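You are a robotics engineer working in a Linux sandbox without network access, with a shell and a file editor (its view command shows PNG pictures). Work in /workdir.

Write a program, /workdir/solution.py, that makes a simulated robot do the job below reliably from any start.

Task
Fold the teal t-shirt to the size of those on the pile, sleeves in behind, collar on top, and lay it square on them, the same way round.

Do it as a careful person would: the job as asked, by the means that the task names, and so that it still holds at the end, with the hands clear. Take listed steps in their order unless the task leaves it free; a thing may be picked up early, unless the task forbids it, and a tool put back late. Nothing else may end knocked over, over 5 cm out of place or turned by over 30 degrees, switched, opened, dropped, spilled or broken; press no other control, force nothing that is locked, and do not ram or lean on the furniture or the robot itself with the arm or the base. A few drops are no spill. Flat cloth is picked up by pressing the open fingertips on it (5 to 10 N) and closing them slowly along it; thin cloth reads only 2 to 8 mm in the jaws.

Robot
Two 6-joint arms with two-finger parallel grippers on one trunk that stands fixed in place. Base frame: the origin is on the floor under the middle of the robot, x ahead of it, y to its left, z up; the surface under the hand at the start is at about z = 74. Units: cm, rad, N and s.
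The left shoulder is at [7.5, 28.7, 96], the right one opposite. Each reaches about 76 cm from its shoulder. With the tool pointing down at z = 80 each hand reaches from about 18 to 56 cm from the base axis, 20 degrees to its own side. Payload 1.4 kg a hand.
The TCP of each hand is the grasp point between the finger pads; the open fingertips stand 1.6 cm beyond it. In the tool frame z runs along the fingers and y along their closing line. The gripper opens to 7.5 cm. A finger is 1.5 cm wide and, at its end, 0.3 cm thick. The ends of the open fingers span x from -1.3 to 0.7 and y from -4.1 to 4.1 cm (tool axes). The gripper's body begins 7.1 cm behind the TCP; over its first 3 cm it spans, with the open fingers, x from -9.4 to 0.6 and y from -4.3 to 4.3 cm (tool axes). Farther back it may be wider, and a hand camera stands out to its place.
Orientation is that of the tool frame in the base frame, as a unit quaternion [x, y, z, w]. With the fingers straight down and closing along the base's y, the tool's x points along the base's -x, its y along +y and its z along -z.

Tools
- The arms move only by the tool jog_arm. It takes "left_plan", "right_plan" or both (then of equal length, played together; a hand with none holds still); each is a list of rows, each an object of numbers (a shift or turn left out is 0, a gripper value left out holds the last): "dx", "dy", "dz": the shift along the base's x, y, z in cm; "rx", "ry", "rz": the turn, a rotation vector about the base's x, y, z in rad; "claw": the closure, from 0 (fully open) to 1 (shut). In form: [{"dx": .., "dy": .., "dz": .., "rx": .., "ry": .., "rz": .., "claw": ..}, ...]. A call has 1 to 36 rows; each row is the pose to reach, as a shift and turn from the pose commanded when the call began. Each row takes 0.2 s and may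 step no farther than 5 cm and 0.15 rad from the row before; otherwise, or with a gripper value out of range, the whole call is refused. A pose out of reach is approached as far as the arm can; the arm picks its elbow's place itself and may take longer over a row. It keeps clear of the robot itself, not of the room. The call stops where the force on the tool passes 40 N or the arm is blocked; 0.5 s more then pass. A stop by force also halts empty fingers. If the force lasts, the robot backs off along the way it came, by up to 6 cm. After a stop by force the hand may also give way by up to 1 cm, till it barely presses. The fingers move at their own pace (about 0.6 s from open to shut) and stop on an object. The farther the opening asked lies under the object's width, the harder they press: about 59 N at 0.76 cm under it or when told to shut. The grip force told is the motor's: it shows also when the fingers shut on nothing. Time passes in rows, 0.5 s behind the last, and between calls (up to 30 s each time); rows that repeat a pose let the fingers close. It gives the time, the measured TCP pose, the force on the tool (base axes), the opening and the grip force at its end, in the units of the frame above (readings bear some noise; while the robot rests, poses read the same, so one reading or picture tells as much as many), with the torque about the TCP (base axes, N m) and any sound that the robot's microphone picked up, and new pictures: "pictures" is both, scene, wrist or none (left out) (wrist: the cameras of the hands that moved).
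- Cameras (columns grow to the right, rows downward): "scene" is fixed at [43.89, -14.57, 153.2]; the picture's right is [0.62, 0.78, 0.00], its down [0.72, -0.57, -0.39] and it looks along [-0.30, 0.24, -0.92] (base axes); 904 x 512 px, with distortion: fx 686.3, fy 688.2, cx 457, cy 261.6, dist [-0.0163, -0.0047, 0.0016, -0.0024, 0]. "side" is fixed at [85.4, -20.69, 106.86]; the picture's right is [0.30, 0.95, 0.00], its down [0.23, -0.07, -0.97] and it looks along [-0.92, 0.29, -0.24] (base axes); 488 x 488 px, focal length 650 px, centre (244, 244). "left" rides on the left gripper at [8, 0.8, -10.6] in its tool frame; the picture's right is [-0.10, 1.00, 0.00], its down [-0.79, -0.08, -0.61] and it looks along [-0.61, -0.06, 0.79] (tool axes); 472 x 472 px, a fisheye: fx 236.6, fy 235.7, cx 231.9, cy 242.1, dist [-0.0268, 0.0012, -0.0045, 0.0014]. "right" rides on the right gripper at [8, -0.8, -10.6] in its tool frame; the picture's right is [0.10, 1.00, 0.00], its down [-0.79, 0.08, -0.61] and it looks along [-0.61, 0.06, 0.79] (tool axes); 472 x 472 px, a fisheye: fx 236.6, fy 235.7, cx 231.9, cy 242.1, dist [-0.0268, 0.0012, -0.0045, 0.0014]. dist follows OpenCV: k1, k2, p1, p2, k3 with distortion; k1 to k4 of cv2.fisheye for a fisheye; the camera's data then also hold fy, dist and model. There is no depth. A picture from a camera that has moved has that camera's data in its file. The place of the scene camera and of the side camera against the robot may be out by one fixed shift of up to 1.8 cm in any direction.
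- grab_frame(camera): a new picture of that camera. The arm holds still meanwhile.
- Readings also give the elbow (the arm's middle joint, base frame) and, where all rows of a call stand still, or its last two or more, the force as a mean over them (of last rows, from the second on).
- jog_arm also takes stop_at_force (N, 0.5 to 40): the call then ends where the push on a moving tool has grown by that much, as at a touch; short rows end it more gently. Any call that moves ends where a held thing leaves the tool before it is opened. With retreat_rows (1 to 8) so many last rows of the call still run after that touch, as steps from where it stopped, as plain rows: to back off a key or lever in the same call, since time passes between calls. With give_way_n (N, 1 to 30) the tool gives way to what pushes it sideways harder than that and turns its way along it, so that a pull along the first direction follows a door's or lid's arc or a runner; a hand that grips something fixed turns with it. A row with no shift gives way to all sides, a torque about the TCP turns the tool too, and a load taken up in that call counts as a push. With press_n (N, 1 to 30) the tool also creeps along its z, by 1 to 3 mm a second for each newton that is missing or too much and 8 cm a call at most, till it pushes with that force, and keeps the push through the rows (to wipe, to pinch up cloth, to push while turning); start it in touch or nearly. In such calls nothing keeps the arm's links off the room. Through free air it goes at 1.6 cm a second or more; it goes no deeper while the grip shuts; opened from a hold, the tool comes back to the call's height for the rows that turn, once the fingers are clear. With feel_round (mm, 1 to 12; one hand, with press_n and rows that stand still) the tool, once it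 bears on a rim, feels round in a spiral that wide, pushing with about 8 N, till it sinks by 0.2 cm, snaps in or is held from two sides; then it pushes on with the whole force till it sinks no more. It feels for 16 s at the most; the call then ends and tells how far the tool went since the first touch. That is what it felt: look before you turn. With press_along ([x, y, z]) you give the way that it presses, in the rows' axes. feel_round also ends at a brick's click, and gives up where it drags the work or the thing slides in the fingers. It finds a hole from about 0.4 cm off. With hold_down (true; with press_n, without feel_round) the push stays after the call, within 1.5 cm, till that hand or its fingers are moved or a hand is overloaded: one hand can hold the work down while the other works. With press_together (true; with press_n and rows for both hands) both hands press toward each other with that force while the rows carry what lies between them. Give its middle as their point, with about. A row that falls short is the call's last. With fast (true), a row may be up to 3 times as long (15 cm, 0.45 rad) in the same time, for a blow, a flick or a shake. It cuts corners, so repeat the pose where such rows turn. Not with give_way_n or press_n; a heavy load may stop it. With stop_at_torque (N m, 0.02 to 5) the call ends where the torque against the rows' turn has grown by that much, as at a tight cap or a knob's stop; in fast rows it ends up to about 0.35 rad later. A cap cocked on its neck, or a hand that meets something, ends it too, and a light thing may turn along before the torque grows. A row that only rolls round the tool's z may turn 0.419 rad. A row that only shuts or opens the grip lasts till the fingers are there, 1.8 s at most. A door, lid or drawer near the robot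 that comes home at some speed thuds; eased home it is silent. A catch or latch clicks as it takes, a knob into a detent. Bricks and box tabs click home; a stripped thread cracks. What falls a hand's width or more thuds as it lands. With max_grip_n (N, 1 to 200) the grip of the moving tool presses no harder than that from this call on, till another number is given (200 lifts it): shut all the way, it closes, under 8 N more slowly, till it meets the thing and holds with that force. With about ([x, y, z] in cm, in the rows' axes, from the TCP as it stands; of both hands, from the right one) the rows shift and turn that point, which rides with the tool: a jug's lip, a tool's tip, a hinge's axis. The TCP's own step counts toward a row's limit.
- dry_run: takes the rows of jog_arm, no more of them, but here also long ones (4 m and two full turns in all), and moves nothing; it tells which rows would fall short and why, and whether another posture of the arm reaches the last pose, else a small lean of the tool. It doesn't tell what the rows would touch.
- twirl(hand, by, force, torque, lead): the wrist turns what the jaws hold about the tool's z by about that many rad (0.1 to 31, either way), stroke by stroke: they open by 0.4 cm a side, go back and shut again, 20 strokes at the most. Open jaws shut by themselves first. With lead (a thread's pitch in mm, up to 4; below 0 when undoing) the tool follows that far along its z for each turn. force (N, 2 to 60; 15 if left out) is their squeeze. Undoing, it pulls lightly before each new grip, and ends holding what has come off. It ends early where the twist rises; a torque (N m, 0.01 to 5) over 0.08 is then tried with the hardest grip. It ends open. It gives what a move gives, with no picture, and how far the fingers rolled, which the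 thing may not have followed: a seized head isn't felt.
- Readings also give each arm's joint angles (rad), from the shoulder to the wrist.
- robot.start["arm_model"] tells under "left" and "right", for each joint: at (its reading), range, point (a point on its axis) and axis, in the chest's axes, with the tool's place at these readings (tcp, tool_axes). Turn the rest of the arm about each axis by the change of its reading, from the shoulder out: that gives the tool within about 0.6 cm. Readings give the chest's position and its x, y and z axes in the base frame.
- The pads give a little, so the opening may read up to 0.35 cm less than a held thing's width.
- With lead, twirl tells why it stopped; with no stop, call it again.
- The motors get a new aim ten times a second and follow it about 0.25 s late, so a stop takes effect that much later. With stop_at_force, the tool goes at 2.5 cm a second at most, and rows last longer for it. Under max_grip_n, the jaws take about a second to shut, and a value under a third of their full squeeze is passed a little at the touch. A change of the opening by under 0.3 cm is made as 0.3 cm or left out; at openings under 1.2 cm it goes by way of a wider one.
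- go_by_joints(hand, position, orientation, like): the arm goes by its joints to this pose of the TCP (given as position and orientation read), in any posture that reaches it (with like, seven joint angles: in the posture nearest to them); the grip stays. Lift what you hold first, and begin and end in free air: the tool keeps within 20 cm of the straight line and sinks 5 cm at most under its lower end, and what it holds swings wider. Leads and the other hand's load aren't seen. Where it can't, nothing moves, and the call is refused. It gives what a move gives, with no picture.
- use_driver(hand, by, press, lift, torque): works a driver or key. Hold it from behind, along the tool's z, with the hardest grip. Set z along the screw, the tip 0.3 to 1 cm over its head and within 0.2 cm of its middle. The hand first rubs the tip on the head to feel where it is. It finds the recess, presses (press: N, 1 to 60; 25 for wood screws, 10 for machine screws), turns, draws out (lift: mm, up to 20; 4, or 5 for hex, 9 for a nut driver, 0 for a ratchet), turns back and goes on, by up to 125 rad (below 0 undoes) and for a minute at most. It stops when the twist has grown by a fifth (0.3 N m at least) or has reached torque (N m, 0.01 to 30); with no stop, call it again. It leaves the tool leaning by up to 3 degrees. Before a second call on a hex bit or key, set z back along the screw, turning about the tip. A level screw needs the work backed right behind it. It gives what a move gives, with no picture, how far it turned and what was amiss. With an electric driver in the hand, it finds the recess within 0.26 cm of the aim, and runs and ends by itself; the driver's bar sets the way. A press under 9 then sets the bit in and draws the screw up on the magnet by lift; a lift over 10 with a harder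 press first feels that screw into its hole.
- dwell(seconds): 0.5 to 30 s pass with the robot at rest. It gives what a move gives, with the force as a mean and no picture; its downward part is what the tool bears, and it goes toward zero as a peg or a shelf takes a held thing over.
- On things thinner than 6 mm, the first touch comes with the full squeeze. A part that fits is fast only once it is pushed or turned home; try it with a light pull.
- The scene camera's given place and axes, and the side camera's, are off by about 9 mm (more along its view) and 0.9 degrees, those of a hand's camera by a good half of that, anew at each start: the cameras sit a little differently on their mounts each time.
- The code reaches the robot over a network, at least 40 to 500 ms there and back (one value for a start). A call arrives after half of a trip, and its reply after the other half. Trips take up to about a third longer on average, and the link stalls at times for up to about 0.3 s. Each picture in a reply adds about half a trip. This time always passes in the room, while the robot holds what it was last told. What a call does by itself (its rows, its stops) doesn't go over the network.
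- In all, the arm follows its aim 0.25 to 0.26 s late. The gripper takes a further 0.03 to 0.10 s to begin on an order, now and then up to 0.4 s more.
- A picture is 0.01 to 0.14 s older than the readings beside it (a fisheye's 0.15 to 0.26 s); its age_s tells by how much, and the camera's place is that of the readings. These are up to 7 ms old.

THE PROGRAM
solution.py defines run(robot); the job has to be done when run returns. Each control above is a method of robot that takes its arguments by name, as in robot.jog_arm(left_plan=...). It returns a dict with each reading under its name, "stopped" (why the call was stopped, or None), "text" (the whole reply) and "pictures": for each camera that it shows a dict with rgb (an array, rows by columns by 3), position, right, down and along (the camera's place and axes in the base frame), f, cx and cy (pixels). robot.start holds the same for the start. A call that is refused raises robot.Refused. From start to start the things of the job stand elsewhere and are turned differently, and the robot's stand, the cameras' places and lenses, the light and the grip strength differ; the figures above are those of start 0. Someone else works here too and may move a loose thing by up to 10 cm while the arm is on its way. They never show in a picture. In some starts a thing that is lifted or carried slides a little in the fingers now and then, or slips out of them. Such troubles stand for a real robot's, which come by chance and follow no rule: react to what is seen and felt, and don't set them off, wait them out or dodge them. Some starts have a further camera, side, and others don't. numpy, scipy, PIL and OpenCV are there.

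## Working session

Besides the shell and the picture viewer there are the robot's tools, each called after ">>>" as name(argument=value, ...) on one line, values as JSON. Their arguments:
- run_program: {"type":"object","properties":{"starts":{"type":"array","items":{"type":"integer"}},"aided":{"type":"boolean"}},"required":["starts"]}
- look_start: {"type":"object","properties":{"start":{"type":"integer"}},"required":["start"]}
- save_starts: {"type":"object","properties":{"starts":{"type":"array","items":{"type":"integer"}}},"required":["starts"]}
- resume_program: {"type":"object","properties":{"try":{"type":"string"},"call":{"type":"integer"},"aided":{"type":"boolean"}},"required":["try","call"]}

Start 0 reads:
time_s: 0.0
left_position: [25.25, 9.88, 101.15]
left_orientation: [0.01, 1.0, -0.012, 0.0]
left_wrist_force: [0.5, 0.4, 0.9]
left_ft_torque: [0.01, 0.0, 0.02]
left_grip_width: 7.51
left_grasp_force: 0.1
left_joint angles: [0.696, 0.14, 0.0, 1.552, 1.435, 1.552, 0.679]
left_elbow: [10.4, 26.4, 122.12]
right_position: [30.91, -12.31, 96.1]
right_orientation: [-0.006, 1.0, 0.011, 0.004]
right_wrist_force: [-0.9, -0.1, 0.1]
right_ft_torque: [0.01, 0.0, 0.0]
right_grip_width: 7.51
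right_grasp_force: 0.1
right_joint angles: [0.538, 0.255, 0.0, 1.611, 1.258, 1.555, 0.524]
right_elbow: [13.4, -25.62, 121.49]
chest position: [0.0, -0.0, 95.98]
chest axes: [[1.0, -0.0004, 0.0], [0.0004, 1.0, 0.0], [0.0, 0.0, 1.0]]
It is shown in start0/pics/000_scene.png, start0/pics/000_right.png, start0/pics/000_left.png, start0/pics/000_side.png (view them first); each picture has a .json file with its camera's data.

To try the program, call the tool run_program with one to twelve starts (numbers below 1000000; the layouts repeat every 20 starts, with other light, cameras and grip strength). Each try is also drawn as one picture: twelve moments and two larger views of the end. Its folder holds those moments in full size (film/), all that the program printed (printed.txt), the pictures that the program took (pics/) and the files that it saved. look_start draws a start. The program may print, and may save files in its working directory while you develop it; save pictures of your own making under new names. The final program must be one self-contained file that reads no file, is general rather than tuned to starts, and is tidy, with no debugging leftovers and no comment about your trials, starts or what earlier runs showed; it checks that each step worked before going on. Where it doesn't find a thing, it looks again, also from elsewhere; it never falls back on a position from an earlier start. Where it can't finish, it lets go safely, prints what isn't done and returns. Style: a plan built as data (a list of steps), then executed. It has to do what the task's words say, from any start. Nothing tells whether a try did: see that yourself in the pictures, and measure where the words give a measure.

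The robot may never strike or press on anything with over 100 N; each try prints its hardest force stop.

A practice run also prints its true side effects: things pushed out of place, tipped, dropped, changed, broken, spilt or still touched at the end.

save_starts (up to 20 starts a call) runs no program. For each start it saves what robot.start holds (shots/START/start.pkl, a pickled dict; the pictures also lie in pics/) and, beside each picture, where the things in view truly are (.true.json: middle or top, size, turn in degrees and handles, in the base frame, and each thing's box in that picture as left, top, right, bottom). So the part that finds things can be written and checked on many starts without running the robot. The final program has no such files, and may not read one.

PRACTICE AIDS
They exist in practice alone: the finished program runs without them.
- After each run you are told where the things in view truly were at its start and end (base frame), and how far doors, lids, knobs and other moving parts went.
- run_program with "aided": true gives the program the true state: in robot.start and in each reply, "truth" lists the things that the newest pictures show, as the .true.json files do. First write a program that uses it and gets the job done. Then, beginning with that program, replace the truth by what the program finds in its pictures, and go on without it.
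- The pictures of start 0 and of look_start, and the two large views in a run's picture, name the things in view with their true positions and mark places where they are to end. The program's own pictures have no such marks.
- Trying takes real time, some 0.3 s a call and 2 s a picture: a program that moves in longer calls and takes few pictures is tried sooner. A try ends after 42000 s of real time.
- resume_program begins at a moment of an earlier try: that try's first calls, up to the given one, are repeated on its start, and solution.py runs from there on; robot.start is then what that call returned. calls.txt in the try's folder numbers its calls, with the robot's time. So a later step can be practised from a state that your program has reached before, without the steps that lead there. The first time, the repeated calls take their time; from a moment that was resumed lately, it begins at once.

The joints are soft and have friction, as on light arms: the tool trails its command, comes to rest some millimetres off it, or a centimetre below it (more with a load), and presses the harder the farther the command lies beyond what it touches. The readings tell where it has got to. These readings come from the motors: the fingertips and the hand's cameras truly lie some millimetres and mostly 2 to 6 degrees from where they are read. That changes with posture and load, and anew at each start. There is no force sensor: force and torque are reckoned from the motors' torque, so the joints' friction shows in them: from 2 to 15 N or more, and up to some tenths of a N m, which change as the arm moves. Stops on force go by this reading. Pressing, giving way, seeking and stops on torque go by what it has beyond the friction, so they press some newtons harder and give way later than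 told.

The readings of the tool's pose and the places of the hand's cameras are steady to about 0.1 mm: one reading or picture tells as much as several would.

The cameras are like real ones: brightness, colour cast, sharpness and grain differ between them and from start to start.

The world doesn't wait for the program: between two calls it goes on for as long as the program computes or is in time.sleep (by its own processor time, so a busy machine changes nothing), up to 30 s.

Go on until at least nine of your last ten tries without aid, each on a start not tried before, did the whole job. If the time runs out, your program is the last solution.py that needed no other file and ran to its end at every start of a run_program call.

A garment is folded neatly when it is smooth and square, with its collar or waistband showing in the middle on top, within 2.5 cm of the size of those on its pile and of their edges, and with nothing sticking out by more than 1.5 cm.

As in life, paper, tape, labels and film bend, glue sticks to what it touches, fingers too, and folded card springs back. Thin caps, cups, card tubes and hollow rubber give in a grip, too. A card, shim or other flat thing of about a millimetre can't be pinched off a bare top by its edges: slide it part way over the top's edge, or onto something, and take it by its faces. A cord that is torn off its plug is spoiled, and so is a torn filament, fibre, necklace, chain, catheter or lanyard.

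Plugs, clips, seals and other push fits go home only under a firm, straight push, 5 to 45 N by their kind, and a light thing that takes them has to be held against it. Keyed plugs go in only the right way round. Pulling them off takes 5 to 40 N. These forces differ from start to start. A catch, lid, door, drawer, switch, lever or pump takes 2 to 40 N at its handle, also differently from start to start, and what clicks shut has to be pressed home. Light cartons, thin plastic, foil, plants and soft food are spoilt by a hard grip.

```bash
cd /workdir; ls -laR . | head -50; cat start0/pics/*.json; nproc; free -g; python3 -c "import sys, numpy, scipy, cv2; print(sys.version, numpy.__version__, scipy.__version__, cv2.__version__)"
```

```text
.:
total 16
drwxr-xr-x  4 agent agent 4096 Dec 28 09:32 .
drwxr-xr-x 22 root  root  4096 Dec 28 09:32 ..
drwxr-xr-x  2 agent agent 4096 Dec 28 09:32 pics
drwxr-xr-x  3 agent agent 4096 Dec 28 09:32 start0

./pics:
total 8
drwxr-xr-x 2 agent agent 4096 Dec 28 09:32 .
drwxr-xr-x 4 agent agent 4096 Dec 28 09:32 ..

./start0:
total 12
drwxr-xr-x 3 agent agent 4096 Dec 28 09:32 .
drwxr-xr-x 4 agent agent 4096 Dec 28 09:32 ..
drwxr-xr-x 2 agent agent 4096 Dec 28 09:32 pics

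./start0/pics:
total 1516
drwxr-xr-x 2 agent agent   4096 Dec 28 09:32 .
drwxr-xr-x 3 agent agent   4096 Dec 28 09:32 ..
-rw-r--r-- 1 agent agent    274 Jan  1  1970 000_left.json
-rw-r--r-- 1 agent agent 334042 Jan  1  1970 000_left.png
-rw-r--r-- 1 agent agent    273 Jan  1  1970 000_right.json
-rw-r--r-- 1 agent agent 313608 Jan  1  1970 000_right.png
-rw-r--r-- 1 agent agent    274 Jan  1  1970 000_scene.json
-rw-r--r-- 1 agent agent 593740 Jan  1  1970 000_scene.png
-rw-r--r-- 1 agent agent    192 Jan  1  1970 000_side.json
-rw-r--r-- 1 agent agent 281853 Jan  1  1970 000_side.png
{"position": [17.32, 11.09, 111.75], "right": [0.1157, 0.993, -0.0246], "down": [0.7845, -0.0761, 0.6154], "along": [0.6091, -0.0905, -0.7878], "f": 236.6, "cx": 231.9, "cy": 242.1, "fy": 235.7, "dist": [-0.0268, 0.0012, -0.0045, 0.0014], "model": "fisheye", "age_s": 0.209}{"position": [22.89, -13.36, 106.72], "right": [-0.1106, 0.9936, 0.0221], "down": [0.7802, 0.0731, 0.6212], "along": [0.6156, 0.086, -0.7834], "f": 236.6, "cx": 231.9, "cy": 242.1, "fy": 235.7, "dist": [-0.0268, 0.0012, -0.0045, 0.0014], "model": "fisheye", "age_s": 0.196}{"position": [43.89, -14.57, 153.2], "right": [0.6238, 0.7816, 0.0], "down": [0.7196, -0.5744, -0.3902], "along": [-0.305, 0.2434, -0.9207], "f": 686.3, "cx": 457.0, "cy": 261.6, "fy": 688.2, "dist": [-0.0163, -0.0047, 0.0016, -0.0024, 0], "model": "radial", "age_s": 0.057}{"position": [85.4, -20.69, 106.86], "right": [0.3029, 0.953, 0.0], "down": [0.2317, -0.0736, -0.97], "along": [-0.9244, 0.2938, -0.2431], "f": 650.1, "cx": 244.0, "cy": 244.0, "age_s": 0.094}2
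               total        used        free      shared  buff/cache   available
Mem:               3           0           3           0           0           3
Swap:              0           0           0
3.13.15 (main, Aug  5 2026, 12:25:43) [GCC 15.3.0] 2.3.5 1.16.1 4.12.0
```

View /workdir/start0/pics/000_scene.png

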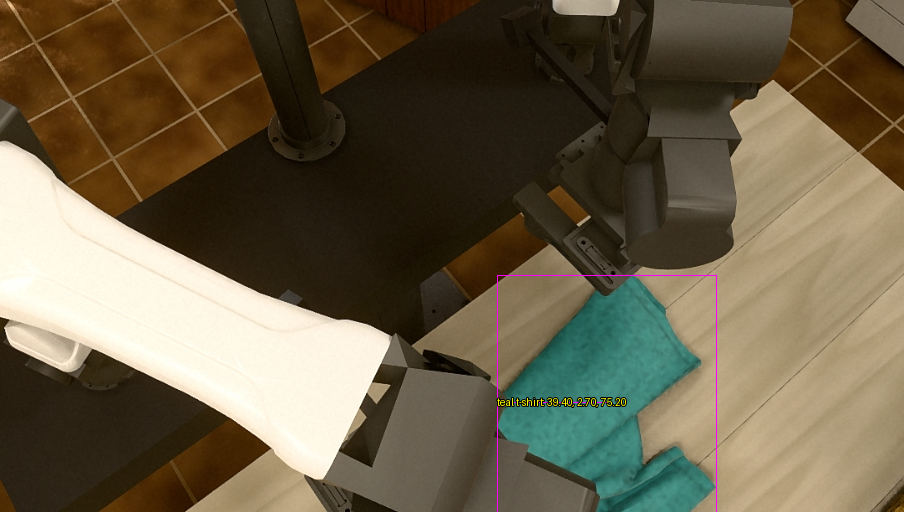

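View /workdir/start0/pics/000_right.png

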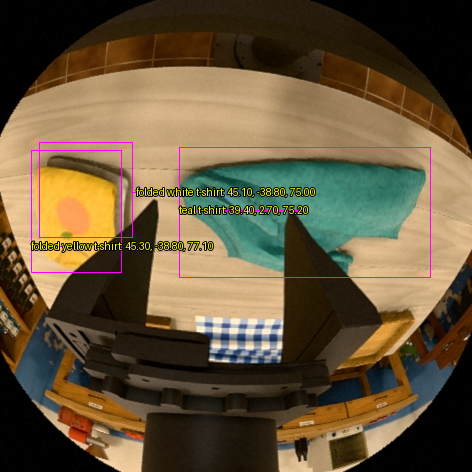

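View /workdir/start0/pics/000_left.png

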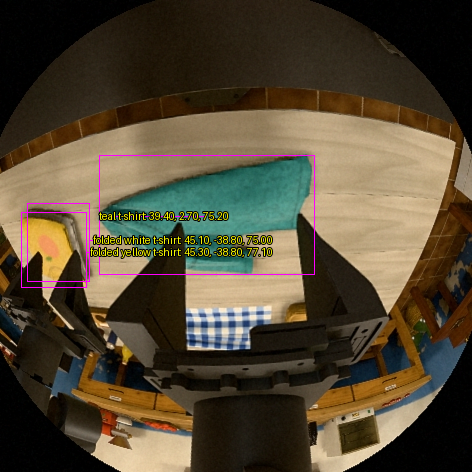

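View /workdir/start0/pics/000_side.png

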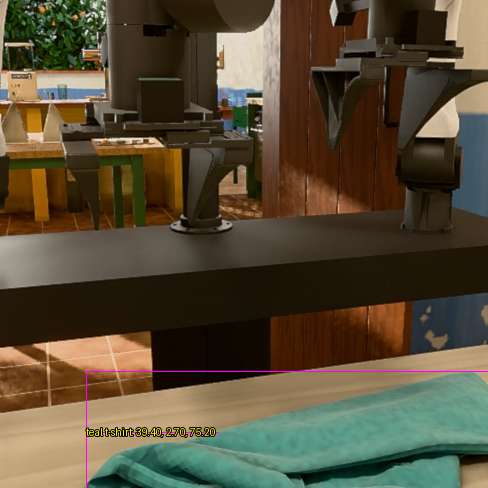

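>>> save_starts(starts=[0,1,2,3,4,5,6,7,8,9,10,11,12,13,14,15,16,17,18,19])

```text
shots/0: start.pkl, pics/000_scene.true.json, pics/000_right.true.json, pics/000_left.true.json, pics/000_side.true.json
shots/1: start.pkl, pics/000_scene.true.json, pics/000_right.true.json, pics/000_left.true.json, pics/000_side.true.json
shots/2: start.pkl, pics/000_scene.true.json, pics/000_right.true.json, pics/000_left.true.json, pics/000_side.true.json
shots/3: start.pkl, pics/000_scene.true.json, pics/000_right.true.json, pics/000_left.true.json, pics/000_side.true.json
shots/4: start.pkl, pics/000_scene.true.json, pics/000_right.true.json, pics/000_left.true.json, pics/000_side.true.json
shots/5: start.pkl, pics/000_scene.true.json, pics/000_right.true.json, pics/000_left.true.json, pics/000_side.true.json
shots/6: start.pkl, pics/000_scene.true.json, pics/000_right.true.json, pics/000_left.true.json, pics/000_side.true.json
shots/7: start.pkl, pics/000_scene.true.json, pics/000_right.true.json, pics/000_left.true.json, pics/000_side.true.json
shots/8: start.pkl, pics/000_scene.true.json, pics/000_right.true.json, pics/000_left.true.json, pics/000_side.true.json
shots/9: start.pkl, pics/000_scene.true.json, pics/000_right.true.json, pics/000_left.true.json, pics/000_side.true.json
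shots/10: start.pkl, pics/000_scene.true.json, pics/000_right.true.json, pics/000_left.true.json, pics/000_side.true.json
shots/11: start.pkl, pics/000_scene.true.json, pics/000_right.true.json, pics/000_left.true.json, pics/000_side.true.json
shots/12: start.pkl, pics/000_scene.true.json, pics/000_right.true.json, pics/000_left.true.json, pics/000_side.true.json
shots/13: start.pkl, pics/000_scene.true.json, pics/000_right.true.json, pics/000_left.true.json, pics/000_side.true.json
shots/14: start.pkl, pics/000_scene.true.json, pics/000_right.true.json, pics/000_left.true.json, pics/000_side.true.json
shots/15: start.pkl, pics/000_scene.true.json, pics/000_right.true.json, pics/000_left.true.json, pics/000_side.true.json
shots/16: start.pkl, pics/000_scene.true.json, pics/000_right.true.json, pics/000_left.true.json, pics/000_side.true.json
shots/17: start.pkl, pics/000_scene.true.json, pics/000_right.true.json, pics/000_left.true.json, pics/000_side.true.json
shots/18: start.pkl, pics/000_scene.true.json, pics/000_right.true.json, pics/000_left.true.json, pics/000_side.true.json
shots/19: start.pkl, pics/000_scene.true.json, pics/000_right.true.json, pics/000_left.true.json, pics/000_side.true.json
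```

```bash
cd /workdir; ls shots/0 shots/0/pics; cat shots/0/pics/*true.json; python3 -c "
import pickle, pprint
s=pickle.load(open('shots/0/start.pkl','rb'))
for k,v in s.items():
    if k=='pictures':
        for c,p in v.items(): print(c,{a:(b if a!='rgb' else b.shape) for a,b in p.items()})
    else: print(k, ':', v)
"
```

```text
shots/0:
pics
start.pkl

shots/0/pics:
000_left.json
000_left.png
000_left.true.json
000_right.json
000_right.png
000_right.true.json
000_scene.json
000_scene.png
000_scene.true.json
000_side.json
000_side.png
000_side.true.json
{"time_s": 0.0, "things": [{"name": "teal t-shirt", "centre": [39.4, 2.7, 75.2], "corners": [[37.1, -19.5, 75.6], [50.2, -11.3, 74.2], [42.7, 20.9, 74.2], [27.5, 21.5, 74.6]], "top_z": 77.5, "own_corners": [[42.2, 21.0, 75.1], [38.6, 17.2, 74.2], [52.2, 10.7, 74.9], [43.3, -6.2, 74.6]], "lies_open": 0.47, "neck": [45.2, -14.0, 74.2], "box": [99, 155, 314, 274]}, {"name": "folded yellow t-shirt", "centre": [45.3, -38.8, 77.1], "size": [18.9, 22.9, 2.1], "yaw": -102.0, "tilt": 0, "foot_top_z": [76.1, 78.2], "box": [21, 212, 86, 287]}, {"name": "folded white t-shirt", "centre": [45.1, -38.8, 75.0], "size": [18.9, 22.9, 2.1], "yaw": -104.0, "tilt": 0, "foot_top_z": [73.8, 76.2], "box": [27, 203, 89, 281]}]}{"time_s": 0.0, "things": [{"name": "teal t-shirt", "centre": [39.4, 2.7, 75.2], "corners": [[37.1, -19.5, 75.6], [50.2, -11.3, 74.2], [42.7, 20.9, 74.2], [27.5, 21.5, 74.6]], "top_z": 77.5, "own_corners": [[42.2, 21.0, 75.1], [38.6, 17.2, 74.2], [52.2, 10.7, 74.9], [43.3, -6.2, 74.6]], "lies_open": 0.47, "neck": [45.2, -14.0, 74.2], "box": [179, 147, 430, 277]}, {"name": "folded yellow t-shirt", "centre": [45.3, -38.8, 77.1], "size": [18.9, 22.9, 2.1], "yaw": -102.0, "tilt": 0, "foot_top_z": [76.1, 78.2], "box": [31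, 150, 121, 272]}, {"name": "folded white t-shirt", "centre": [45.1, -38.8, 75.0], "size": [18.9, 22.9, 2.1], "yaw": -104.0, "tilt": 0, "foot_top_z": [73.8, 76.2], "box": [39, 142, 132, 237]}]}{"time_s": 0.0, "things": [{"name": "teal t-shirt", "centre": [39.4, 2.7, 75.2], "corners": [[37.1, -19.5, 75.6], [50.2, -11.3, 74.2], [42.7, 20.9, 74.2], [27.5, 21.5, 74.6]], "top_z": 77.5, "own_corners": [[42.2, 21.0, 75.1], [38.6, 17.2, 74.2], [52.2, 10.7, 74.9], [43.3, -6.2, 74.6]], "lies_open": 0.47, "neck": [45.2, -14.0, 74.2], "box": [497, 275, 716, 529]}, {"name": "folded yellow t-shirt", "centre": [45.3, -38.8, 77.1], "size": [18.9, 22.9, 2.1], "yaw": -102.0, "tilt": 0, "foot_top_z": [76.1, 78.2]}, {"name": "folded white t-shirt", "centre": [45.1, -38.8, 75.0], "size": [18.9, 22.9, 2.1], "yaw": -104.0, "tilt": 0, "foot_top_z": [73.8, 76.2]}]}{"time_s": 0.0, "things": [{"name": "teal t-shirt", "centre": [39.4, 2.7, 75.2], "corners": [[37.1, -19.5, 75.6], [50.2, -11.3, 74.2], [42.7, 20.9, 74.2], [27.5, 21.5, 74.6]], "top_z": 77.5, "own_corners": [[42.2, 21.0, 75.1], [38.6, 17.2, 74.2], [52.2, 10.7, 74.9], [43.3, -6.2, 74.6]], "lies_open": 0.47, "neck": [45.2, -14.0, 74.2], "box": [86, 371, 488, 488]}, {"name": "folded yellow t-shirt", "centre": [45.3, -38.8, 77.1], "size": [18.9, 22.9, 2.1], "yaw": -102.0, "tilt": 0, "foot_top_z": [76.1, 78.2]}, {"name": "folded white t-shirt", "centre": [45.1, -38.8, 75.0], "size": [18.9, 22.9, 2.1], "yaw": -104.0, "tilt": 0, "foot_top_z": [73.8, 76.2]}]}stopped : None
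text : time_s: 0.0
left_position: [25.25, 9.88, 101.15]
left_orientation: [0.01, 1.0, -0.012, 0.0]
left_wrist_force: [0.5, 0.4, 0.9]
left_ft_torque: [0.01, 0.0, 0.02]
left_grip_width: 7.51
left_grasp_force: 0.1
left_joint angles: [0.696, 0.14, 0.0, 1.552, 1.435, 1.552, 0.679]
left_elbow: [10.4, 26.4, 122.12]
right_position: [30.91, -12.31, 96.1]
right_orientation: [-0.006, 1.0, 0.011, 0.004]
right_wrist_force: [-0.9, -0.1, 0.1]
right_ft_torque: [0.01, 0.0, 0.0]
right_grip_width: 7.51
right_grasp_force: 0.1
right_joint angles: [0.538, 0.255, 0.0, 1.611, 1.258, 1.555, 0.524]
right_elbow: [13.4, -25.62, 121.49]
chest position: [0.0, -0.0, 95.98]
chest axes: [[1.0, -0.0004, 0.0], [0.0004, 1.0, 0.0], [0.0, 0.0, 1.0]]
time_s : 0.0
left_position : [25.25, 9.88, 101.15]
left_orientation : [0.01, 1.0, -0.012, 0.0]
left_wrist_force : [0.5, 0.4, 0.9]
left_ft_torque : [0.01, 0.0, 0.02]
left_grip_width : 7.51
left_grasp_force : 0.1
left_joint angles : [0.696, 0.14, 0.0, 1.552, 1.435, 1.552, 0.679]
left_elbow : [10.4, 26.4, 122.12]
right_position : [30.91, -12.31, 96.1]
right_orientation : [-0.006, 1.0, 0.011, 0.004]
right_wrist_force : [-0.9, -0.1, 0.1]
right_ft_torque : [0.01, 0.0, 0.0]
right_grip_width : 7.51
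right_grasp_force : 0.1
right_joint angles : [0.538, 0.255, 0.0, 1.611, 1.258, 1.555, 0.524]
right_elbow : [13.4, -25.62, 121.49]
chest position : [0.0, -0.0, 95.98]
chest axes : [[1.0, -0.0004, 0.0], [0.0004, 1.0, 0.0], [0.0, 0.0, 1.0]]
scene {'position': array([ 43.89, -14.57, 153.2 ]), 'right': array([0.6238, 0.7816, 0.    ]), 'down': array([ 0.7196, -0.5744, -0.3902]), 'along': array([-0.305 ,  0.2434, -0.9207]), 'f': 686.3, 'cx': 457.0, 'cy': 261.6, 'fy': 688.2, 'dist': array([-0.0163, -0.0047,  0.0016, -0.0024,  0.    ]), 'model': 'radial', 'age_s': 0.057, 'rgb': (512, 904, 3)}
right {'position': array([ 22.89, -13.36, 106.72]), 'right': array([-0.1106,  0.9936,  0.0221]), 'down': array([0.7802, 0.0731, 0.6212]), 'along': array([ 0.6156,  0.086 , -0.7834]), 'f': 236.6, 'cx': 231.9, 'cy': 242.1, 'fy': 235.7, 'dist': array([-0.0268,  0.0012, -0.0045,  0.0014]), 'model': 'fisheye', 'age_s': 0.196, 'rgb': (472, 472, 3)}
left {'position': array([ 17.32,  11.09, 111.75]), 'right': array([ 0.1157,  0.993 , -0.0246]), 'down': array([ 0.7845, -0.0761,  0.6154]), 'along': array([ 0.6091, -0.0905, -0.7878]), 'f': 236.6, 'cx': 231.9, 'cy': 242.1, 'fy': 235.7, 'dist': array([-0.0268,  0.0012, -0.0045,  0.0014]), 'model': 'fisheye', 'age_s': 0.209, 'rgb': (472, 472, 3)}
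side {'position': array([ 85.4 , -20.69, 106.86]), 'right': array([0.3029, 0.953 , 0.    ]), 'down': array([ 0.2317, -0.0736, -0.97  ]), 'along': array([-0.9244,  0.2938, -0.2431]), 'f': 650.1, 'cx': 244.0, 'cy': 244.0, 'age_s': 0.094, 'rgb': (488, 488, 3)}
arm_model : {'left': {'at': [0.69691, 0.13963, 0.0, 1.55107, 1.43518, 1.55142, 0.67893], 'range': [[-2.58309, 3.01942], [-1.53589, 2.05949], [0.0, 0.0], [0.03491, 3.05433], [-1.53589, 1.53589], [0.03491, 3.10669], [-2.05949, 2.05949]], 'point': [[6.0, 30.0, -4.09], [7.53, 28.71, 0.0], [7.53, 28.71, 0.0], [10.35, 26.36, 26.14], [29.55, 10.28, 29.17], [32.67, 7.68, 21.83], [29.64, 10.12, 18.24]], 'axis': [[0.0, 0.0, -1.0], [0.6418, 0.7668, 0.0], [0.0, 0.0, 0.0], [0.6418, 0.7668, 0.0], [0.6418, 0.7668, 0.0], [0.7667, -0.6418, 0.0158], [0.0003, 0.025, 0.9997]], 'slides': [False, False, False, False, False, False, False], 'tcp': [25.24, 9.88, 5.15], 'tool_axes': [[-0.9998, 0.0181, -0.0002], [0.0181, 0.9995, -0.025], [-0.0003, -0.025, -0.9997]]}, 'right': {'at': [0.53704, 0.25482, 0.0, 1.61111, 1.25768, 1.55439, 0.52377], 'range': [[-2.58309, 3.01942], [-1.53589, 2.05949], [0.0, 0.0], [0.03491, 3.05433], [-1.53589, 1.53589], [0.03491, 3.10669], [-2.05949, 2.05949]], 'point': [[6.0, -30.0, -4.09], [7.72, -28.97, 0.0], [7.72, -28.97, 0.0], [13.44, -25.57, 25.55], [35.08, -12.69, 24.16], [38.59, -10.6, 16.83], [35.22, -12.54, 13.23]], 'axis': [[0.0, 0.0, 1.0], [-0.5116, 0.8592, 0.0], [0.0, 0.0, 0.0], [-0.5116, 0.8592, 0.0], [-0.5116, 0.8592, 0.0], [-0.8591, -0.5115, -0.0179], [0.0071, 0.0232, -0.9997]], 'slides': [False, False, False, False, False, False, False], 'tcp': [30.91, -12.29, 0.1], 'tool_axes': [[-0.9999, -0.0133, -0.0074], [-0.0134, 0.9996, 0.0231], [0.0071, 0.0232, -0.9997]]}}
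```

```bash
cd /workdir; mkdir -p dev view; cat > dev/mont.py <<'E'
import cv2, numpy as np, pickle, json
for cam,sc,cols in (('scene',0.5,4),('right',0.8,5),('left',0.8,5),('side',0.7,5)):
    ims=[]
    for i in range(20):
        s=pickle.load(open(f'shots/{i}/start.pkl','rb'))
        im=s['pictures'][cam]['rgb'][:,:,::-1].copy()
        if i==0: sh=(int(im.shape[1]*sc),int(im.shape[0]*sc))
        if cam=='scene': print(i, im.shape, s['pictures'][cam]['position'], s['pictures'][cam]['along'], s['pictures'][cam]['f'], s['pictures']['side']['position'], s['left_position'], s['right_position'], s['pictures']['left']['rgb'].shape, s['pictures']['left']['f'])
        im=cv2.resize(im,sh,interpolation=cv2.INTER_AREA)
        cv2.putText(im,str(i),(5,20),0,0.7,(0,0,255),2)
        ims.append(im)
    m=np.vstack([np.hstack(ims[r*cols:(r+1)*cols]) for r in range(20//cols)])
    cv2.imwrite(f'view/m_{cam}.jpg',m)
for i in range(20):
    seen={}
    for c in ('scene','left','right','side'):
        for t in json.load(open(f'shots/{i}/pics/000_{c}.true.json'))['things']:
            t.pop('box',None); seen[t['name']]=t
    print(i)
    for t in seen.values(): print('   ',json.dumps(t))
E
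python3 dev/mont.py
```

```text
0 (512, 904, 3) [ 43.89 -14.57 153.2 ] [-0.305   0.2434 -0.9207] 686.3 [ 85.4  -20.69 106.86] [25.25, 9.88, 101.15] [30.91, -12.31, 96.1] (472, 472, 3) 236.6
1 (512, 904, 3) [ 12.89  18.44 153.17] [ 0.1478 -0.411  -0.8996] 686.3 [117.84  14.8  109.69] [31.55, 10.26, 96.08] [33.55, -20.77, 96.03] (472, 472, 3) 236.6
2 (512, 904, 3) [ 17.29  -9.57 155.94] [ 0.2428  0.0971 -0.9652] 686.3 [ 13.68  57.38 102.57] [26.92, 6.53, 96.08] [29.91, -14.7, 102.6] (472, 472, 3) 236.6
3 (512, 904, 3) [ 10.48 -11.68 154.5 ] [ 0.3011  0.1591 -0.9402] 686.3 [ 80.   -29.22 115.65] [35.62, 17.8, 96.16] [29.62, -15.19, 98.57] (472, 472, 3) 236.6
4 (512, 904, 3) [  3.24 -15.01 153.47] [ 0.421   0.1043 -0.901 ] 686.3 [ 84.62 -25.82 113.33] [26.78, 5.68, 96.09] [32.7, -22.15, 100.76] (472, 472, 3) 236.6
5 (512, 904, 3) [ 15.24   2.6  156.06] [ 0.1192  0.0817 -0.9895] 686.3 [ -1.6   66.05 117.89] [32.48, 27.5, 95.87] [26.98, -4.92, 98.7] (472, 472, 3) 236.6
6 (512, 904, 3) [  4.43 -13.38 152.42] [ 0.403   0.0858 -0.9112] 686.3 [ 82.72  69.51 107.15] [27.42, 1.99, 96.22] [28.08, -18.09, 101.37] (472, 472, 3) 236.6
7 (512, 904, 3) [ 12.57   7.38 157.27] [ 0.0906 -0.0281 -0.9955] 686.3 [ 78.78 -11.13 102.68] [30.46, 13.21, 100.31] [25.06, -10.23, 102.18] (472, 472, 3) 236.6
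8 (512, 904, 3) [ 15.73  -3.03 156.36] [ 0.1793 -0.0677 -0.9815] 686.3 [ -5.4  -59.79 118.1 ] [26.63, 4.75, 96.35] [36.3, -25.14, 95.95] (472, 472, 3) 236.6
9 (512, 904, 3) [ 13.92   8.68 156.38] [ 0.2172 -0.0279 -0.9757] 686.3 [ 83.   -75.   108.12] [34.88, 18.45, 96.0] [27.05, -4.63, 96.03] (472, 472, 3) 236.6
10 (512, 904, 3) [ 23.43 -11.01 156.43] [ 0.0725  0.1238 -0.9896] 686.3 [ 76.2  -38.37 111.79] [30.91, 12.18, 96.05] [37.31, -23.37, 96.08] (472, 472, 3) 236.6
11 (512, 904, 3) [  5.25 -12.28 150.96] [ 0.473   0.0626 -0.8788] 686.3 [ 89.49 -13.2  112.21] [26.93, 6.06, 96.1] [31.39, -24.01, 98.23] (472, 472, 3) 236.6
12 (512, 904, 3) [ 10.35 -12.75 155.45] [ 0.2091  0.0401 -0.9771] 686.3 [  5.07  52.35 102.86] [26.41, 5.67, 96.26] [32.51, -22.85, 100.56] (472, 472, 3) 236.6
13 (512, 904, 3) [ 2.0720e+01 -1.2000e-01  1.5682e+02] [ 0.151  -0.1051 -0.9829] 686.3 [ 93.95 -23.25 105.44] [26.64, 6.58, 100.86] [34.91, -18.6, 95.96] (472, 472, 3) 236.6
14 (512, 904, 3) [ 17.49   1.9  155.37] [ 0.0429  0.0763 -0.9962] 667.6 [ 79.8    7.24 113.98] [34.26, 19.96, 96.04] [32.11, -8.28, 96.09] (472, 472, 3) 236.6
15 (512, 904, 3) [ 16.46   2.69 156.01] [ 0.1649 -0.0223 -0.9861] 686.3 [ 84.02  15.76 110.45] [30.77, 12.28, 98.61] [31.38, -10.92, 96.07] (472, 472, 3) 236.6
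16 (512, 904, 3) [ 17.88  -7.74 158.55] [-0.0075  0.1015 -0.9948] 686.3 [ 82.27  -4.4  110.11] [30.06, 15.36, 100.01] [35.18, -18.07, 96.12] (472, 472, 3) 236.6
17 (512, 904, 3) [ 20.09  -3.75 157.18] [ 0.0045 -0.1407 -0.99  ] 686.3 [ 80.44 -32.5  113.59] [27.52, 1.69, 96.25] [28.92, -26.8, 95.95] (472, 472, 3) 236.6
18 (512, 904, 3) [ 19.85   2.24 156.62] [ 0.189  -0.0098 -0.9819] 686.3 [ 92.51   0.48 115.37] [35.05, 19.08, 96.1] [29.86, -14.87, 98.94] (472, 472, 3) 236.6
19 (512, 904, 3) [  7.33  11.48 155.8 ] [ 0.2636 -0.1881 -0.9461] 686.3 [ 85.07  11.37 104.76] [31.64, 10.8, 96.16] [30.91, -12.61, 98.76] (472, 472, 3) 236.6
0
    {"name": "teal t-shirt", "centre": [39.4, 2.7, 75.2], "corners": [[37.1, -19.5, 75.6], [50.2, -11.3, 74.2], [42.7, 20.9, 74.2], [27.5, 21.5, 74.6]], "top_z": 77.5, "own_corners": [[42.2, 21.0, 75.1], [38.6, 17.2, 74.2], [52.2, 10.7, 74.9], [43.3, -6.2, 74.6]], "lies_open": 0.47, "neck": [45.2, -14.0, 74.2]}
    {"name": "folded yellow t-shirt", "centre": [45.3, -38.8, 77.1], "size": [18.9, 22.9, 2.1], "yaw": -102.0, "tilt": 0, "foot_top_z": [76.1, 78.2]}
    {"name": "folded white t-shirt", "centre": [45.1, -38.8, 75.0], "size": [18.9, 22.9, 2.1], "yaw": -104.0, "tilt": 0, "foot_top_z": [73.8, 76.2]}
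1
    {"name": "teal t-shirt", "centre": [35.4, 1.2, 75.2], "corners": [[33.1, -21.0, 75.6], [46.2, -12.8, 74.2], [38.6, 19.4, 74.2], [23.5, 20.0, 74.6]], "top_z": 77.5, "own_corners": [[38.2, 19.5, 75.1], [34.6, 15.7, 74.2], [48.2, 9.2, 74.9], [39.3, -7.7, 74.6]], "lies_open": 0.47, "neck": [41.2, -15.5, 74.2]}
    {"name": "folded yellow t-shirt", "centre": [37.7, -45.8, 77.1], "size": [18.9, 22.9, 2.1], "yaw": -79.0, "tilt": 0, "foot_top_z": [76.1, 78.2]}
    {"name": "folded white t-shirt", "centre": [37.7, -44.8, 75.0], "size": [18.9, 22.9, 2.1], "yaw": -81.0, "tilt": 0, "foot_top_z": [73.8, 76.2]}
    {"name": "wooden cruet stand", "centre": [68.6, -39.0, 75.3], "size": [22.4, 8.0, 2.6], "yaw": 90.0, "tilt": 0, "foot_top_z": [74.0, 76.6]}
2
    {"name": "teal t-shirt", "centre": [46.5, -1.5, 75.2], "corners": [[42.4, -23.5, 75.6], [56.1, -16.4, 74.2], [51.3, 16.4, 74.2], [36.2, 18.3, 74.6]], "top_z": 77.5, "own_corners": [[50.9, 16.5, 75.1], [46.9, 13.0, 74.2], [59.9, 5.4, 74.8], [49.7, -10.7, 74.6]], "lies_open": 0.47, "neck": [50.9, -18.7, 74.2]}
    {"name": "folded yellow t-shirt", "centre": [42.2, -40.6, 77.1], "size": [18.9, 22.9, 2.1], "yaw": -84.0, "tilt": 0, "foot_top_z": [76.1, 78.2]}
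    {"name": "folded white t-shirt", "centre": [42.2, -39.9, 75.0], "size": [18.9, 22.9, 2.1], "yaw": -87.0, "tilt": 0, "foot_top_z": [73.8, 76.2]}
3
    {"name": "teal t-shirt", "centre": [42.8, 2.5, 75.2], "corners": [[41.4, -19.8, 75.6], [54.1, -11.1, 74.2], [45.4, 20.8, 74.2], [30.2, 20.9, 74.6]], "top_z": 77.5, "own_corners": [[45.0, 20.9, 75.1], [41.5, 16.9, 74.2], [55.3, 11.0, 74.8], [47.0, -6.3, 74.6]], "lies_open": 0.46, "neck": [49.2, -14.0, 74.2]}
    {"name": "folded yellow t-shirt", "centre": [48.0, -37.9, 77.1], "size": [18.9, 22.9, 2.1], "yaw": -122.0, "tilt": 0, "foot_top_z": [76.1, 78.2]}
    {"name": "folded white t-shirt", "centre": [47.8, -37.1, 75.0], "size": [18.9, 22.9, 2.1], "yaw": -124.0, "tilt": 0, "foot_top_z": [73.8, 76.2]}
4
    {"name": "teal t-shirt", "centre": [39.6, -1.8, 75.2], "corners": [[46.4, -18.2, 74.2], [47.5, 14.9, 74.2], [33.1, 19.5, 74.6], [31.6, -22.7, 75.6]], "top_z": 77.5, "own_corners": [[47.1, 15.1, 75.1], [42.6, 12.4, 74.2], [54.1, 2.6, 74.8], [41.0, -11.5, 74.6]], "lies_open": 0.47, "neck": [40.8, -19.5, 74.2]}
    {"name": "folded yellow t-shirt", "centre": [38.6, -40.8, 77.1], "size": [18.9, 22.9, 2.1], "yaw": -78.0, "tilt": 0, "foot_top_z": [76.1, 78.2]}
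    {"name": "folded white t-shirt", "centre": [38.5, -39.9, 75.0], "size": [18.9, 22.9, 2.1], "yaw": -80.0, "tilt": 0, "foot_top_z": [73.8, 76.2]}
5
    {"name": "teal t-shirt", "centre": [36.2, 10.5, 75.2], "corners": [[42.2, -6.2, 74.2], [44.9, 26.8, 74.2], [30.7, 32.1, 74.6], [27.2, -9.9, 75.6]], "top_z": 77.5, "own_corners": [[44.6, 27.1, 75.1], [39.9, 24.5, 74.2], [50.9, 14.2, 74.8], [37.2, 0.8, 74.6]], "lies_open": 0.47, "neck": [36.6, -7.2, 74.2]}
    {"name": "folded yellow t-shirt", "centre": [36.0, -27.8, 77.1], "size": [18.9, 22.9, 2.1], "yaw": -92.0, "tilt": 0, "foot_top_z": [76.1, 78.2]}
    {"name": "folded white t-shirt", "centre": [35.9, -27.7, 75.0], "size": [18.9, 22.9, 2.1], "yaw": -95.0, "tilt": 0, "foot_top_z": [73.8, 76.2]}
6
    {"name": "teal t-shirt", "centre": [33.9, -9.5, 75.2], "corners": [[41.0, -25.7, 74.2], [41.5, 7.4, 74.2], [26.9, 11.7, 74.6], [26.3, -30.5, 75.6]], "top_z": 77.5, "own_corners": [[41.1, 7.6, 75.1], [36.7, 4.7, 74.2], [48.3, -4.8, 74.8], [35.5, -19.1, 74.6]], "lies_open": 0.47, "neck": [35.5, -27.2, 74.2]}
    {"name": "folded yellow t-shirt", "centre": [44.9, -46.7, 77.1], "size": [18.9, 22.9, 2.1], "yaw": -95.0, "tilt": 0, "foot_top_z": [76.1, 78.2]}
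    {"name": "folded white t-shirt", "centre": [44.7, -46.8, 75.0], "size": [18.9, 22.9, 2.1], "yaw": -98.0, "tilt": 0, "foot_top_z": [73.8, 76.2]}
7
    {"name": "teal t-shirt", "centre": [30.7, -2.2, 75.2], "corners": [[25.2, -23.9, 75.6], [39.4, -17.7, 74.2], [36.6, 15.4, 74.2], [21.7, 18.2, 74.6]], "top_z": 77.5, "own_corners": [[36.2, 15.5, 75.1], [32.0, 12.2, 74.2], [44.5, 3.9, 74.9], [33.3, -11.6, 74.6]], "lies_open": 0.47, "neck": [34.0, -19.6, 74.2]}
    {"name": "folded yellow t-shirt", "centre": [32.5, -40.8, 77.1], "size": [18.9, 22.9, 2.1], "yaw": -71.0, "tilt": 0, "foot_top_z": [76.1, 78.2]}
    {"name": "folded white t-shirt", "centre": [32.3, -40.3, 75.0], "size": [18.9, 22.9, 2.1], "yaw": -74.0, "tilt": 0, "foot_top_z": [73.8, 76.2]}
8
    {"name": "teal t-shirt", "centre": [42.7, -8.5, 75.2], "corners": [[50.1, -24.6, 74.2], [50.0, 8.5, 74.2], [35.4, 12.5, 74.6], [35.5, -29.6, 75.6]], "top_z": 77.5, "own_corners": [[49.6, 8.7, 75.1], [45.2, 5.8, 74.2], [57.0, -3.6, 74.8], [44.5, -18.1, 74.6]], "lies_open": 0.47, "neck": [44.6, -26.1, 74.2]}
    {"name": "folded yellow t-shirt", "centre": [38.4, -49.8, 77.1], "size": [18.9, 22.9, 2.1], "yaw": -105.0, "tilt": 0, "foot_top_z": [76.1, 78.2]}
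    {"name": "folded white t-shirt", "centre": [38.2, -49.6, 75.0], "size": [18.9, 22.9, 2.1], "yaw": -107.0, "tilt": 0, "foot_top_z": [73.8, 76.2]}
9
    {"name": "teal t-shirt", "centre": [42.6, 7.1, 75.2], "corners": [[39.5, -15.0, 75.6], [52.9, -7.3, 74.2], [46.5, 25.2, 74.2], [31.4, 26.4, 74.6]], "top_z": 77.5, "own_corners": [[46.1, 25.3, 75.1], [42.3, 21.6, 74.2], [55.7, 14.7, 74.8], [46.2, -2.0, 74.6]], "lies_open": 0.47, "neck": [47.8, -9.9, 74.2]}
    {"name": "folded yellow t-shirt", "centre": [47.8, -35.4, 77.1], "size": [18.9, 22.9, 2.1], "yaw": -77.0, "tilt": 0, "foot_top_z": [76.1, 78.2]}
    {"name": "folded white t-shirt", "centre": [47.7, -34.5, 75.0], "size": [18.9, 22.9, 2.1], "yaw": -79.0, "tilt": 0, "foot_top_z": [73.8, 76.2]}
10
    {"name": "teal t-shirt", "centre": [33.3, 0.1, 75.2], "corners": [[27.4, -21.4, 75.6], [41.6, -15.5, 74.2], [39.5, 17.5, 74.2], [24.7, 20.7, 74.6]], "top_z": 77.5, "own_corners": [[39.2, 17.7, 75.1], [34.9, 14.5, 74.2], [47.3, 5.9, 74.8], [35.7, -9.4, 74.6]], "lies_open": 0.48, "neck": [36.2, -17.4, 74.2]}
    {"name": "folded yellow t-shirt", "centre": [45.3, -40.6, 77.1], "size": [18.9, 22.9, 2.1], "yaw": -74.0, "tilt": 0, "foot_top_z": [76.1, 78.2]}
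    {"name": "folded white t-shirt", "centre": [45.2, -39.9, 75.0], "size": [18.9, 22.9, 2.1], "yaw": -76.0, "tilt": 0, "foot_top_z": [73.8, 76.2]}
    {"name": "wooden cruet stand", "centre": [73.6, -39.0, 75.3], "size": [22.4, 8.0, 2.6], "yaw": 90.0, "tilt": 0, "foot_top_z": [74.0, 76.6]}
11
    {"name": "teal t-shirt", "centre": [36.6, -11.9, 75.2], "corners": [[33.3, -34.0, 75.6], [46.8, -26.4, 74.2], [40.7, 6.2, 74.2], [25.6, 7.5, 74.6]], "top_z": 77.5, "own_corners": [[40.3, 6.3, 75.1], [36.5, 2.6, 74.2], [49.8, -4.5, 74.9], [40.1, -21.0, 74.6]], "lies_open": 0.47, "neck": [41.6, -28.9, 74.2]}
    {"name": "folded yellow t-shirt", "centre": [50.4, -49.9, 77.1], "size": [18.9, 22.9, 2.1], "yaw": -87.0, "tilt": 0, "foot_top_z": [76.1, 78.2]}
    {"name": "folded white t-shirt", "centre": [50.5, -49.5, 75.0], "size": [18.9, 22.9, 2.1], "yaw": -89.0, "tilt": 0, "foot_top_z": [73.8, 76.2]}
12
    {"name": "teal t-shirt", "centre": [30.5, -2.2, 75.2], "corners": [[37.5, -18.5, 74.2], [38.2, 14.6, 74.2], [23.7, 19.0, 74.6], [22.7, -23.1, 75.6]], "top_z": 77.5, "own_corners": [[37.9, 14.8, 75.1], [33.4, 12.0, 74.2], [44.9, 2.4, 74.9], [32.0, -11.8, 74.6]], "lies_open": 0.47, "neck": [31.9, -19.9, 74.2]}
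    {"name": "folded yellow t-shirt", "centre": [38.1, -39.6, 77.1], "size": [18.9, 22.9, 2.1], "yaw": -104.0, "tilt": 0, "foot_top_z": [76.1, 78.2]}
    {"name": "folded white t-shirt", "centre": [38.0, -39.4, 75.0], "size": [18.9, 22.9, 2.1], "yaw": -106.0, "tilt": 0, "foot_top_z": [73.8, 76.2]}
13
    {"name": "teal t-shirt", "centre": [47.9, -3.9, 75.2], "corners": [[52.7, -21.0, 74.2], [57.7, 11.8, 74.2], [43.9, 18.0, 74.6], [37.5, -23.7, 75.6]], "top_z": 77.5, "own_corners": [[57.4, 12.0, 75.1], [52.6, 9.8, 74.2], [62.8, -1.2, 74.9], [48.2, -13.7, 74.6]], "lies_open": 0.47, "neck": [47.0, -21.6, 74.2]}
    {"name": "folded yellow t-shirt", "centre": [45.6, -40.3, 77.1], "size": [18.9, 22.9, 2.1], "yaw": -91.0, "tilt": 0, "foot_top_z": [76.1, 78.2]}
    {"name": "folded white t-shirt", "centre": [45.4, -40.1, 75.0], "size": [18.9, 22.9, 2.1], "yaw": -93.0, "tilt": 0, "foot_top_z": [73.8, 76.2]}
14
    {"name": "teal t-shirt", "centre": [31.9, 2.0, 75.2], "corners": [[26.8, -19.8, 75.6], [40.9, -13.3, 74.2], [37.4, 19.7, 74.2], [22.5, 22.2, 74.6]], "top_z": 77.5, "own_corners": [[37.0, 19.8, 75.1], [33.0, 16.5, 74.2], [45.6, 8.4, 74.8], [34.7, -7.4, 74.6]], "lies_open": 0.47, "neck": [35.5, -15.3, 74.2]}
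    {"name": "folded yellow t-shirt", "centre": [42.6, -34.1, 77.1], "size": [18.9, 22.9, 2.1], "yaw": -68.0, "tilt": 0, "foot_top_z": [76.1, 78.2]}
    {"name": "folded white t-shirt", "centre": [42.4, -33.8, 75.0], "size": [18.9, 22.9, 2.1], "yaw": -71.0, "tilt": 0, "foot_top_z": [73.8, 76.2]}
15
    {"name": "teal t-shirt", "centre": [37.8, 2.6, 75.2], "corners": [[42.7, -14.4, 74.2], [47.6, 18.3, 74.2], [33.7, 24.5, 74.6], [27.5, -17.2, 75.6]], "top_z": 77.5, "own_corners": [[47.2, 18.6, 75.1], [42.4, 16.4, 74.2], [52.7, 5.3, 74.9], [38.1, -7.2, 74.6]], "lies_open": 0.47, "neck": [37.0, -15.1, 74.2]}
    {"name": "folded yellow t-shirt", "centre": [40.2, -36.1, 77.1], "size": [18.9, 22.9, 2.1], "yaw": -91.0, "tilt": 0, "foot_top_z": [76.1, 78.2]}
    {"name": "folded white t-shirt", "centre": [40.0, -36.0, 75.0], "size": [18.9, 22.9, 2.1], "yaw": -94.0, "tilt": 0, "foot_top_z": [73.8, 76.2]}
16
    {"name": "teal t-shirt", "centre": [31.4, 3.2, 75.2], "corners": [[38.9, -12.9, 74.2], [38.6, 20.3, 74.2], [24.0, 24.2, 74.6], [24.3, -18.0, 75.6]], "top_z": 77.5, "own_corners": [[38.2, 20.4, 75.1], [33.8, 17.5, 74.2], [45.7, 8.2, 74.8], [33.2, -6.4, 74.6]], "lies_open": 0.47, "neck": [33.4, -14.4, 74.2]}
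    {"name": "folded yellow t-shirt", "centre": [38.2, -41.2, 77.1], "size": [18.9, 22.9, 2.1], "yaw": -76.0, "tilt": 0, "foot_top_z": [76.1, 78.2]}
    {"name": "folded white t-shirt", "centre": [38.0, -40.3, 75.0], "size": [18.9, 22.9, 2.1], "yaw": -78.0, "tilt": 0, "foot_top_z": [73.8, 76.2]}
    {"name": "wooden cruet stand", "centre": [63.6, -34.0, 75.3], "size": [22.4, 8.0, 2.6], "yaw": 90.0, "tilt": 0, "foot_top_z": [74.0, 76.6]}
    {"name": "checked napkin", "centre": [68.9, -0.5, 75.3], "corners": [[74.2, -18.6, 74.0], [83.1, 14.2, 74.0], [57.3, 17.0, 74.0], [58.0, -17.0, 74.0]], "top_z": 78.0, "own_corners": [[83.1, 14.2, 74.0], [57.3, 17.0, 74.0], [58.0, -17.0, 74.0], [74.2, -18.6, 74.0]], "lies_open": 0.65}
17
    {"name": "teal t-shirt", "centre": [37.2, -8.7, 75.2], "corners": [[35.6, -31.0, 75.6], [48.4, -22.4, 74.2], [39.9, 9.6, 74.2], [24.7, 9.8, 74.6]], "top_z": 77.5, "own_corners": [[39.5, 9.7, 75.1], [36.0, 5.8, 74.2], [49.8, -0.3, 74.9], [41.4, -17.5, 74.6]], "lies_open": 0.47, "neck": [43.5, -25.3, 74.2]}
    {"name": "folded yellow t-shirt", "centre": [40.4, -47.6, 77.1], "size": [18.9, 22.9, 2.1], "yaw": -74.0, "tilt": 0, "foot_top_z": [76.1, 78.2]}
    {"name": "folded white t-shirt", "centre": [40.2, -46.8, 75.0], "size": [18.9, 22.9, 2.1], "yaw": -76.0, "tilt": 0, "foot_top_z": [73.8, 76.2]}
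18
    {"name": "teal t-shirt", "centre": [46.9, 3.5, 75.2], "corners": [[43.3, -18.5, 75.6], [56.8, -11.2, 74.2], [51.3, 21.5, 74.2], [36.2, 23.0, 74.6]], "top_z": 77.5, "own_corners": [[50.9, 21.6, 75.1], [47.0, 18.0, 74.2], [60.2, 10.7, 74.8], [50.2, -5.7, 74.6]], "lies_open": 0.47, "neck": [51.6, -13.6, 74.2]}
    {"name": "folded yellow t-shirt", "centre": [41.9, -34.5, 77.1], "size": [18.9, 22.9, 2.1], "yaw": -84.0, "tilt": 0, "foot_top_z": [76.1, 78.2]}
    {"name": "folded white t-shirt", "centre": [41.9, -33.8, 75.0], "size": [18.9, 22.9, 2.1], "yaw": -86.0, "tilt": 0, "foot_top_z": [73.8, 76.2]}
19
    {"name": "teal t-shirt", "centre": [36.5, 5.4, 75.2], "corners": [[41.4, -11.6, 74.2], [46.2, 21.1, 74.2], [32.4, 27.3, 74.6], [26.2, -14.4, 75.6]], "top_z": 77.5, "own_corners": [[45.9, 21.4, 75.1], [41.1, 19.2, 74.2], [51.4, 8.2, 74.8], [36.9, -4.4, 74.6]], "lies_open": 0.47, "neck": [35.7, -12.3, 74.2]}
    {"name": "folded yellow t-shirt", "centre": [40.2, -39.7, 77.1], "size": [18.9, 22.9, 2.1], "yaw": -112.0, "tilt": 0, "foot_top_z": [76.1, 78.2]}
    {"name": "folded white t-shirt", "centre": [40.0, -38.9, 75.0], "size": [18.9, 22.9, 2.1], "yaw": -114.0, "tilt": 0, "foot_top_z": [73.8, 76.2]}
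```

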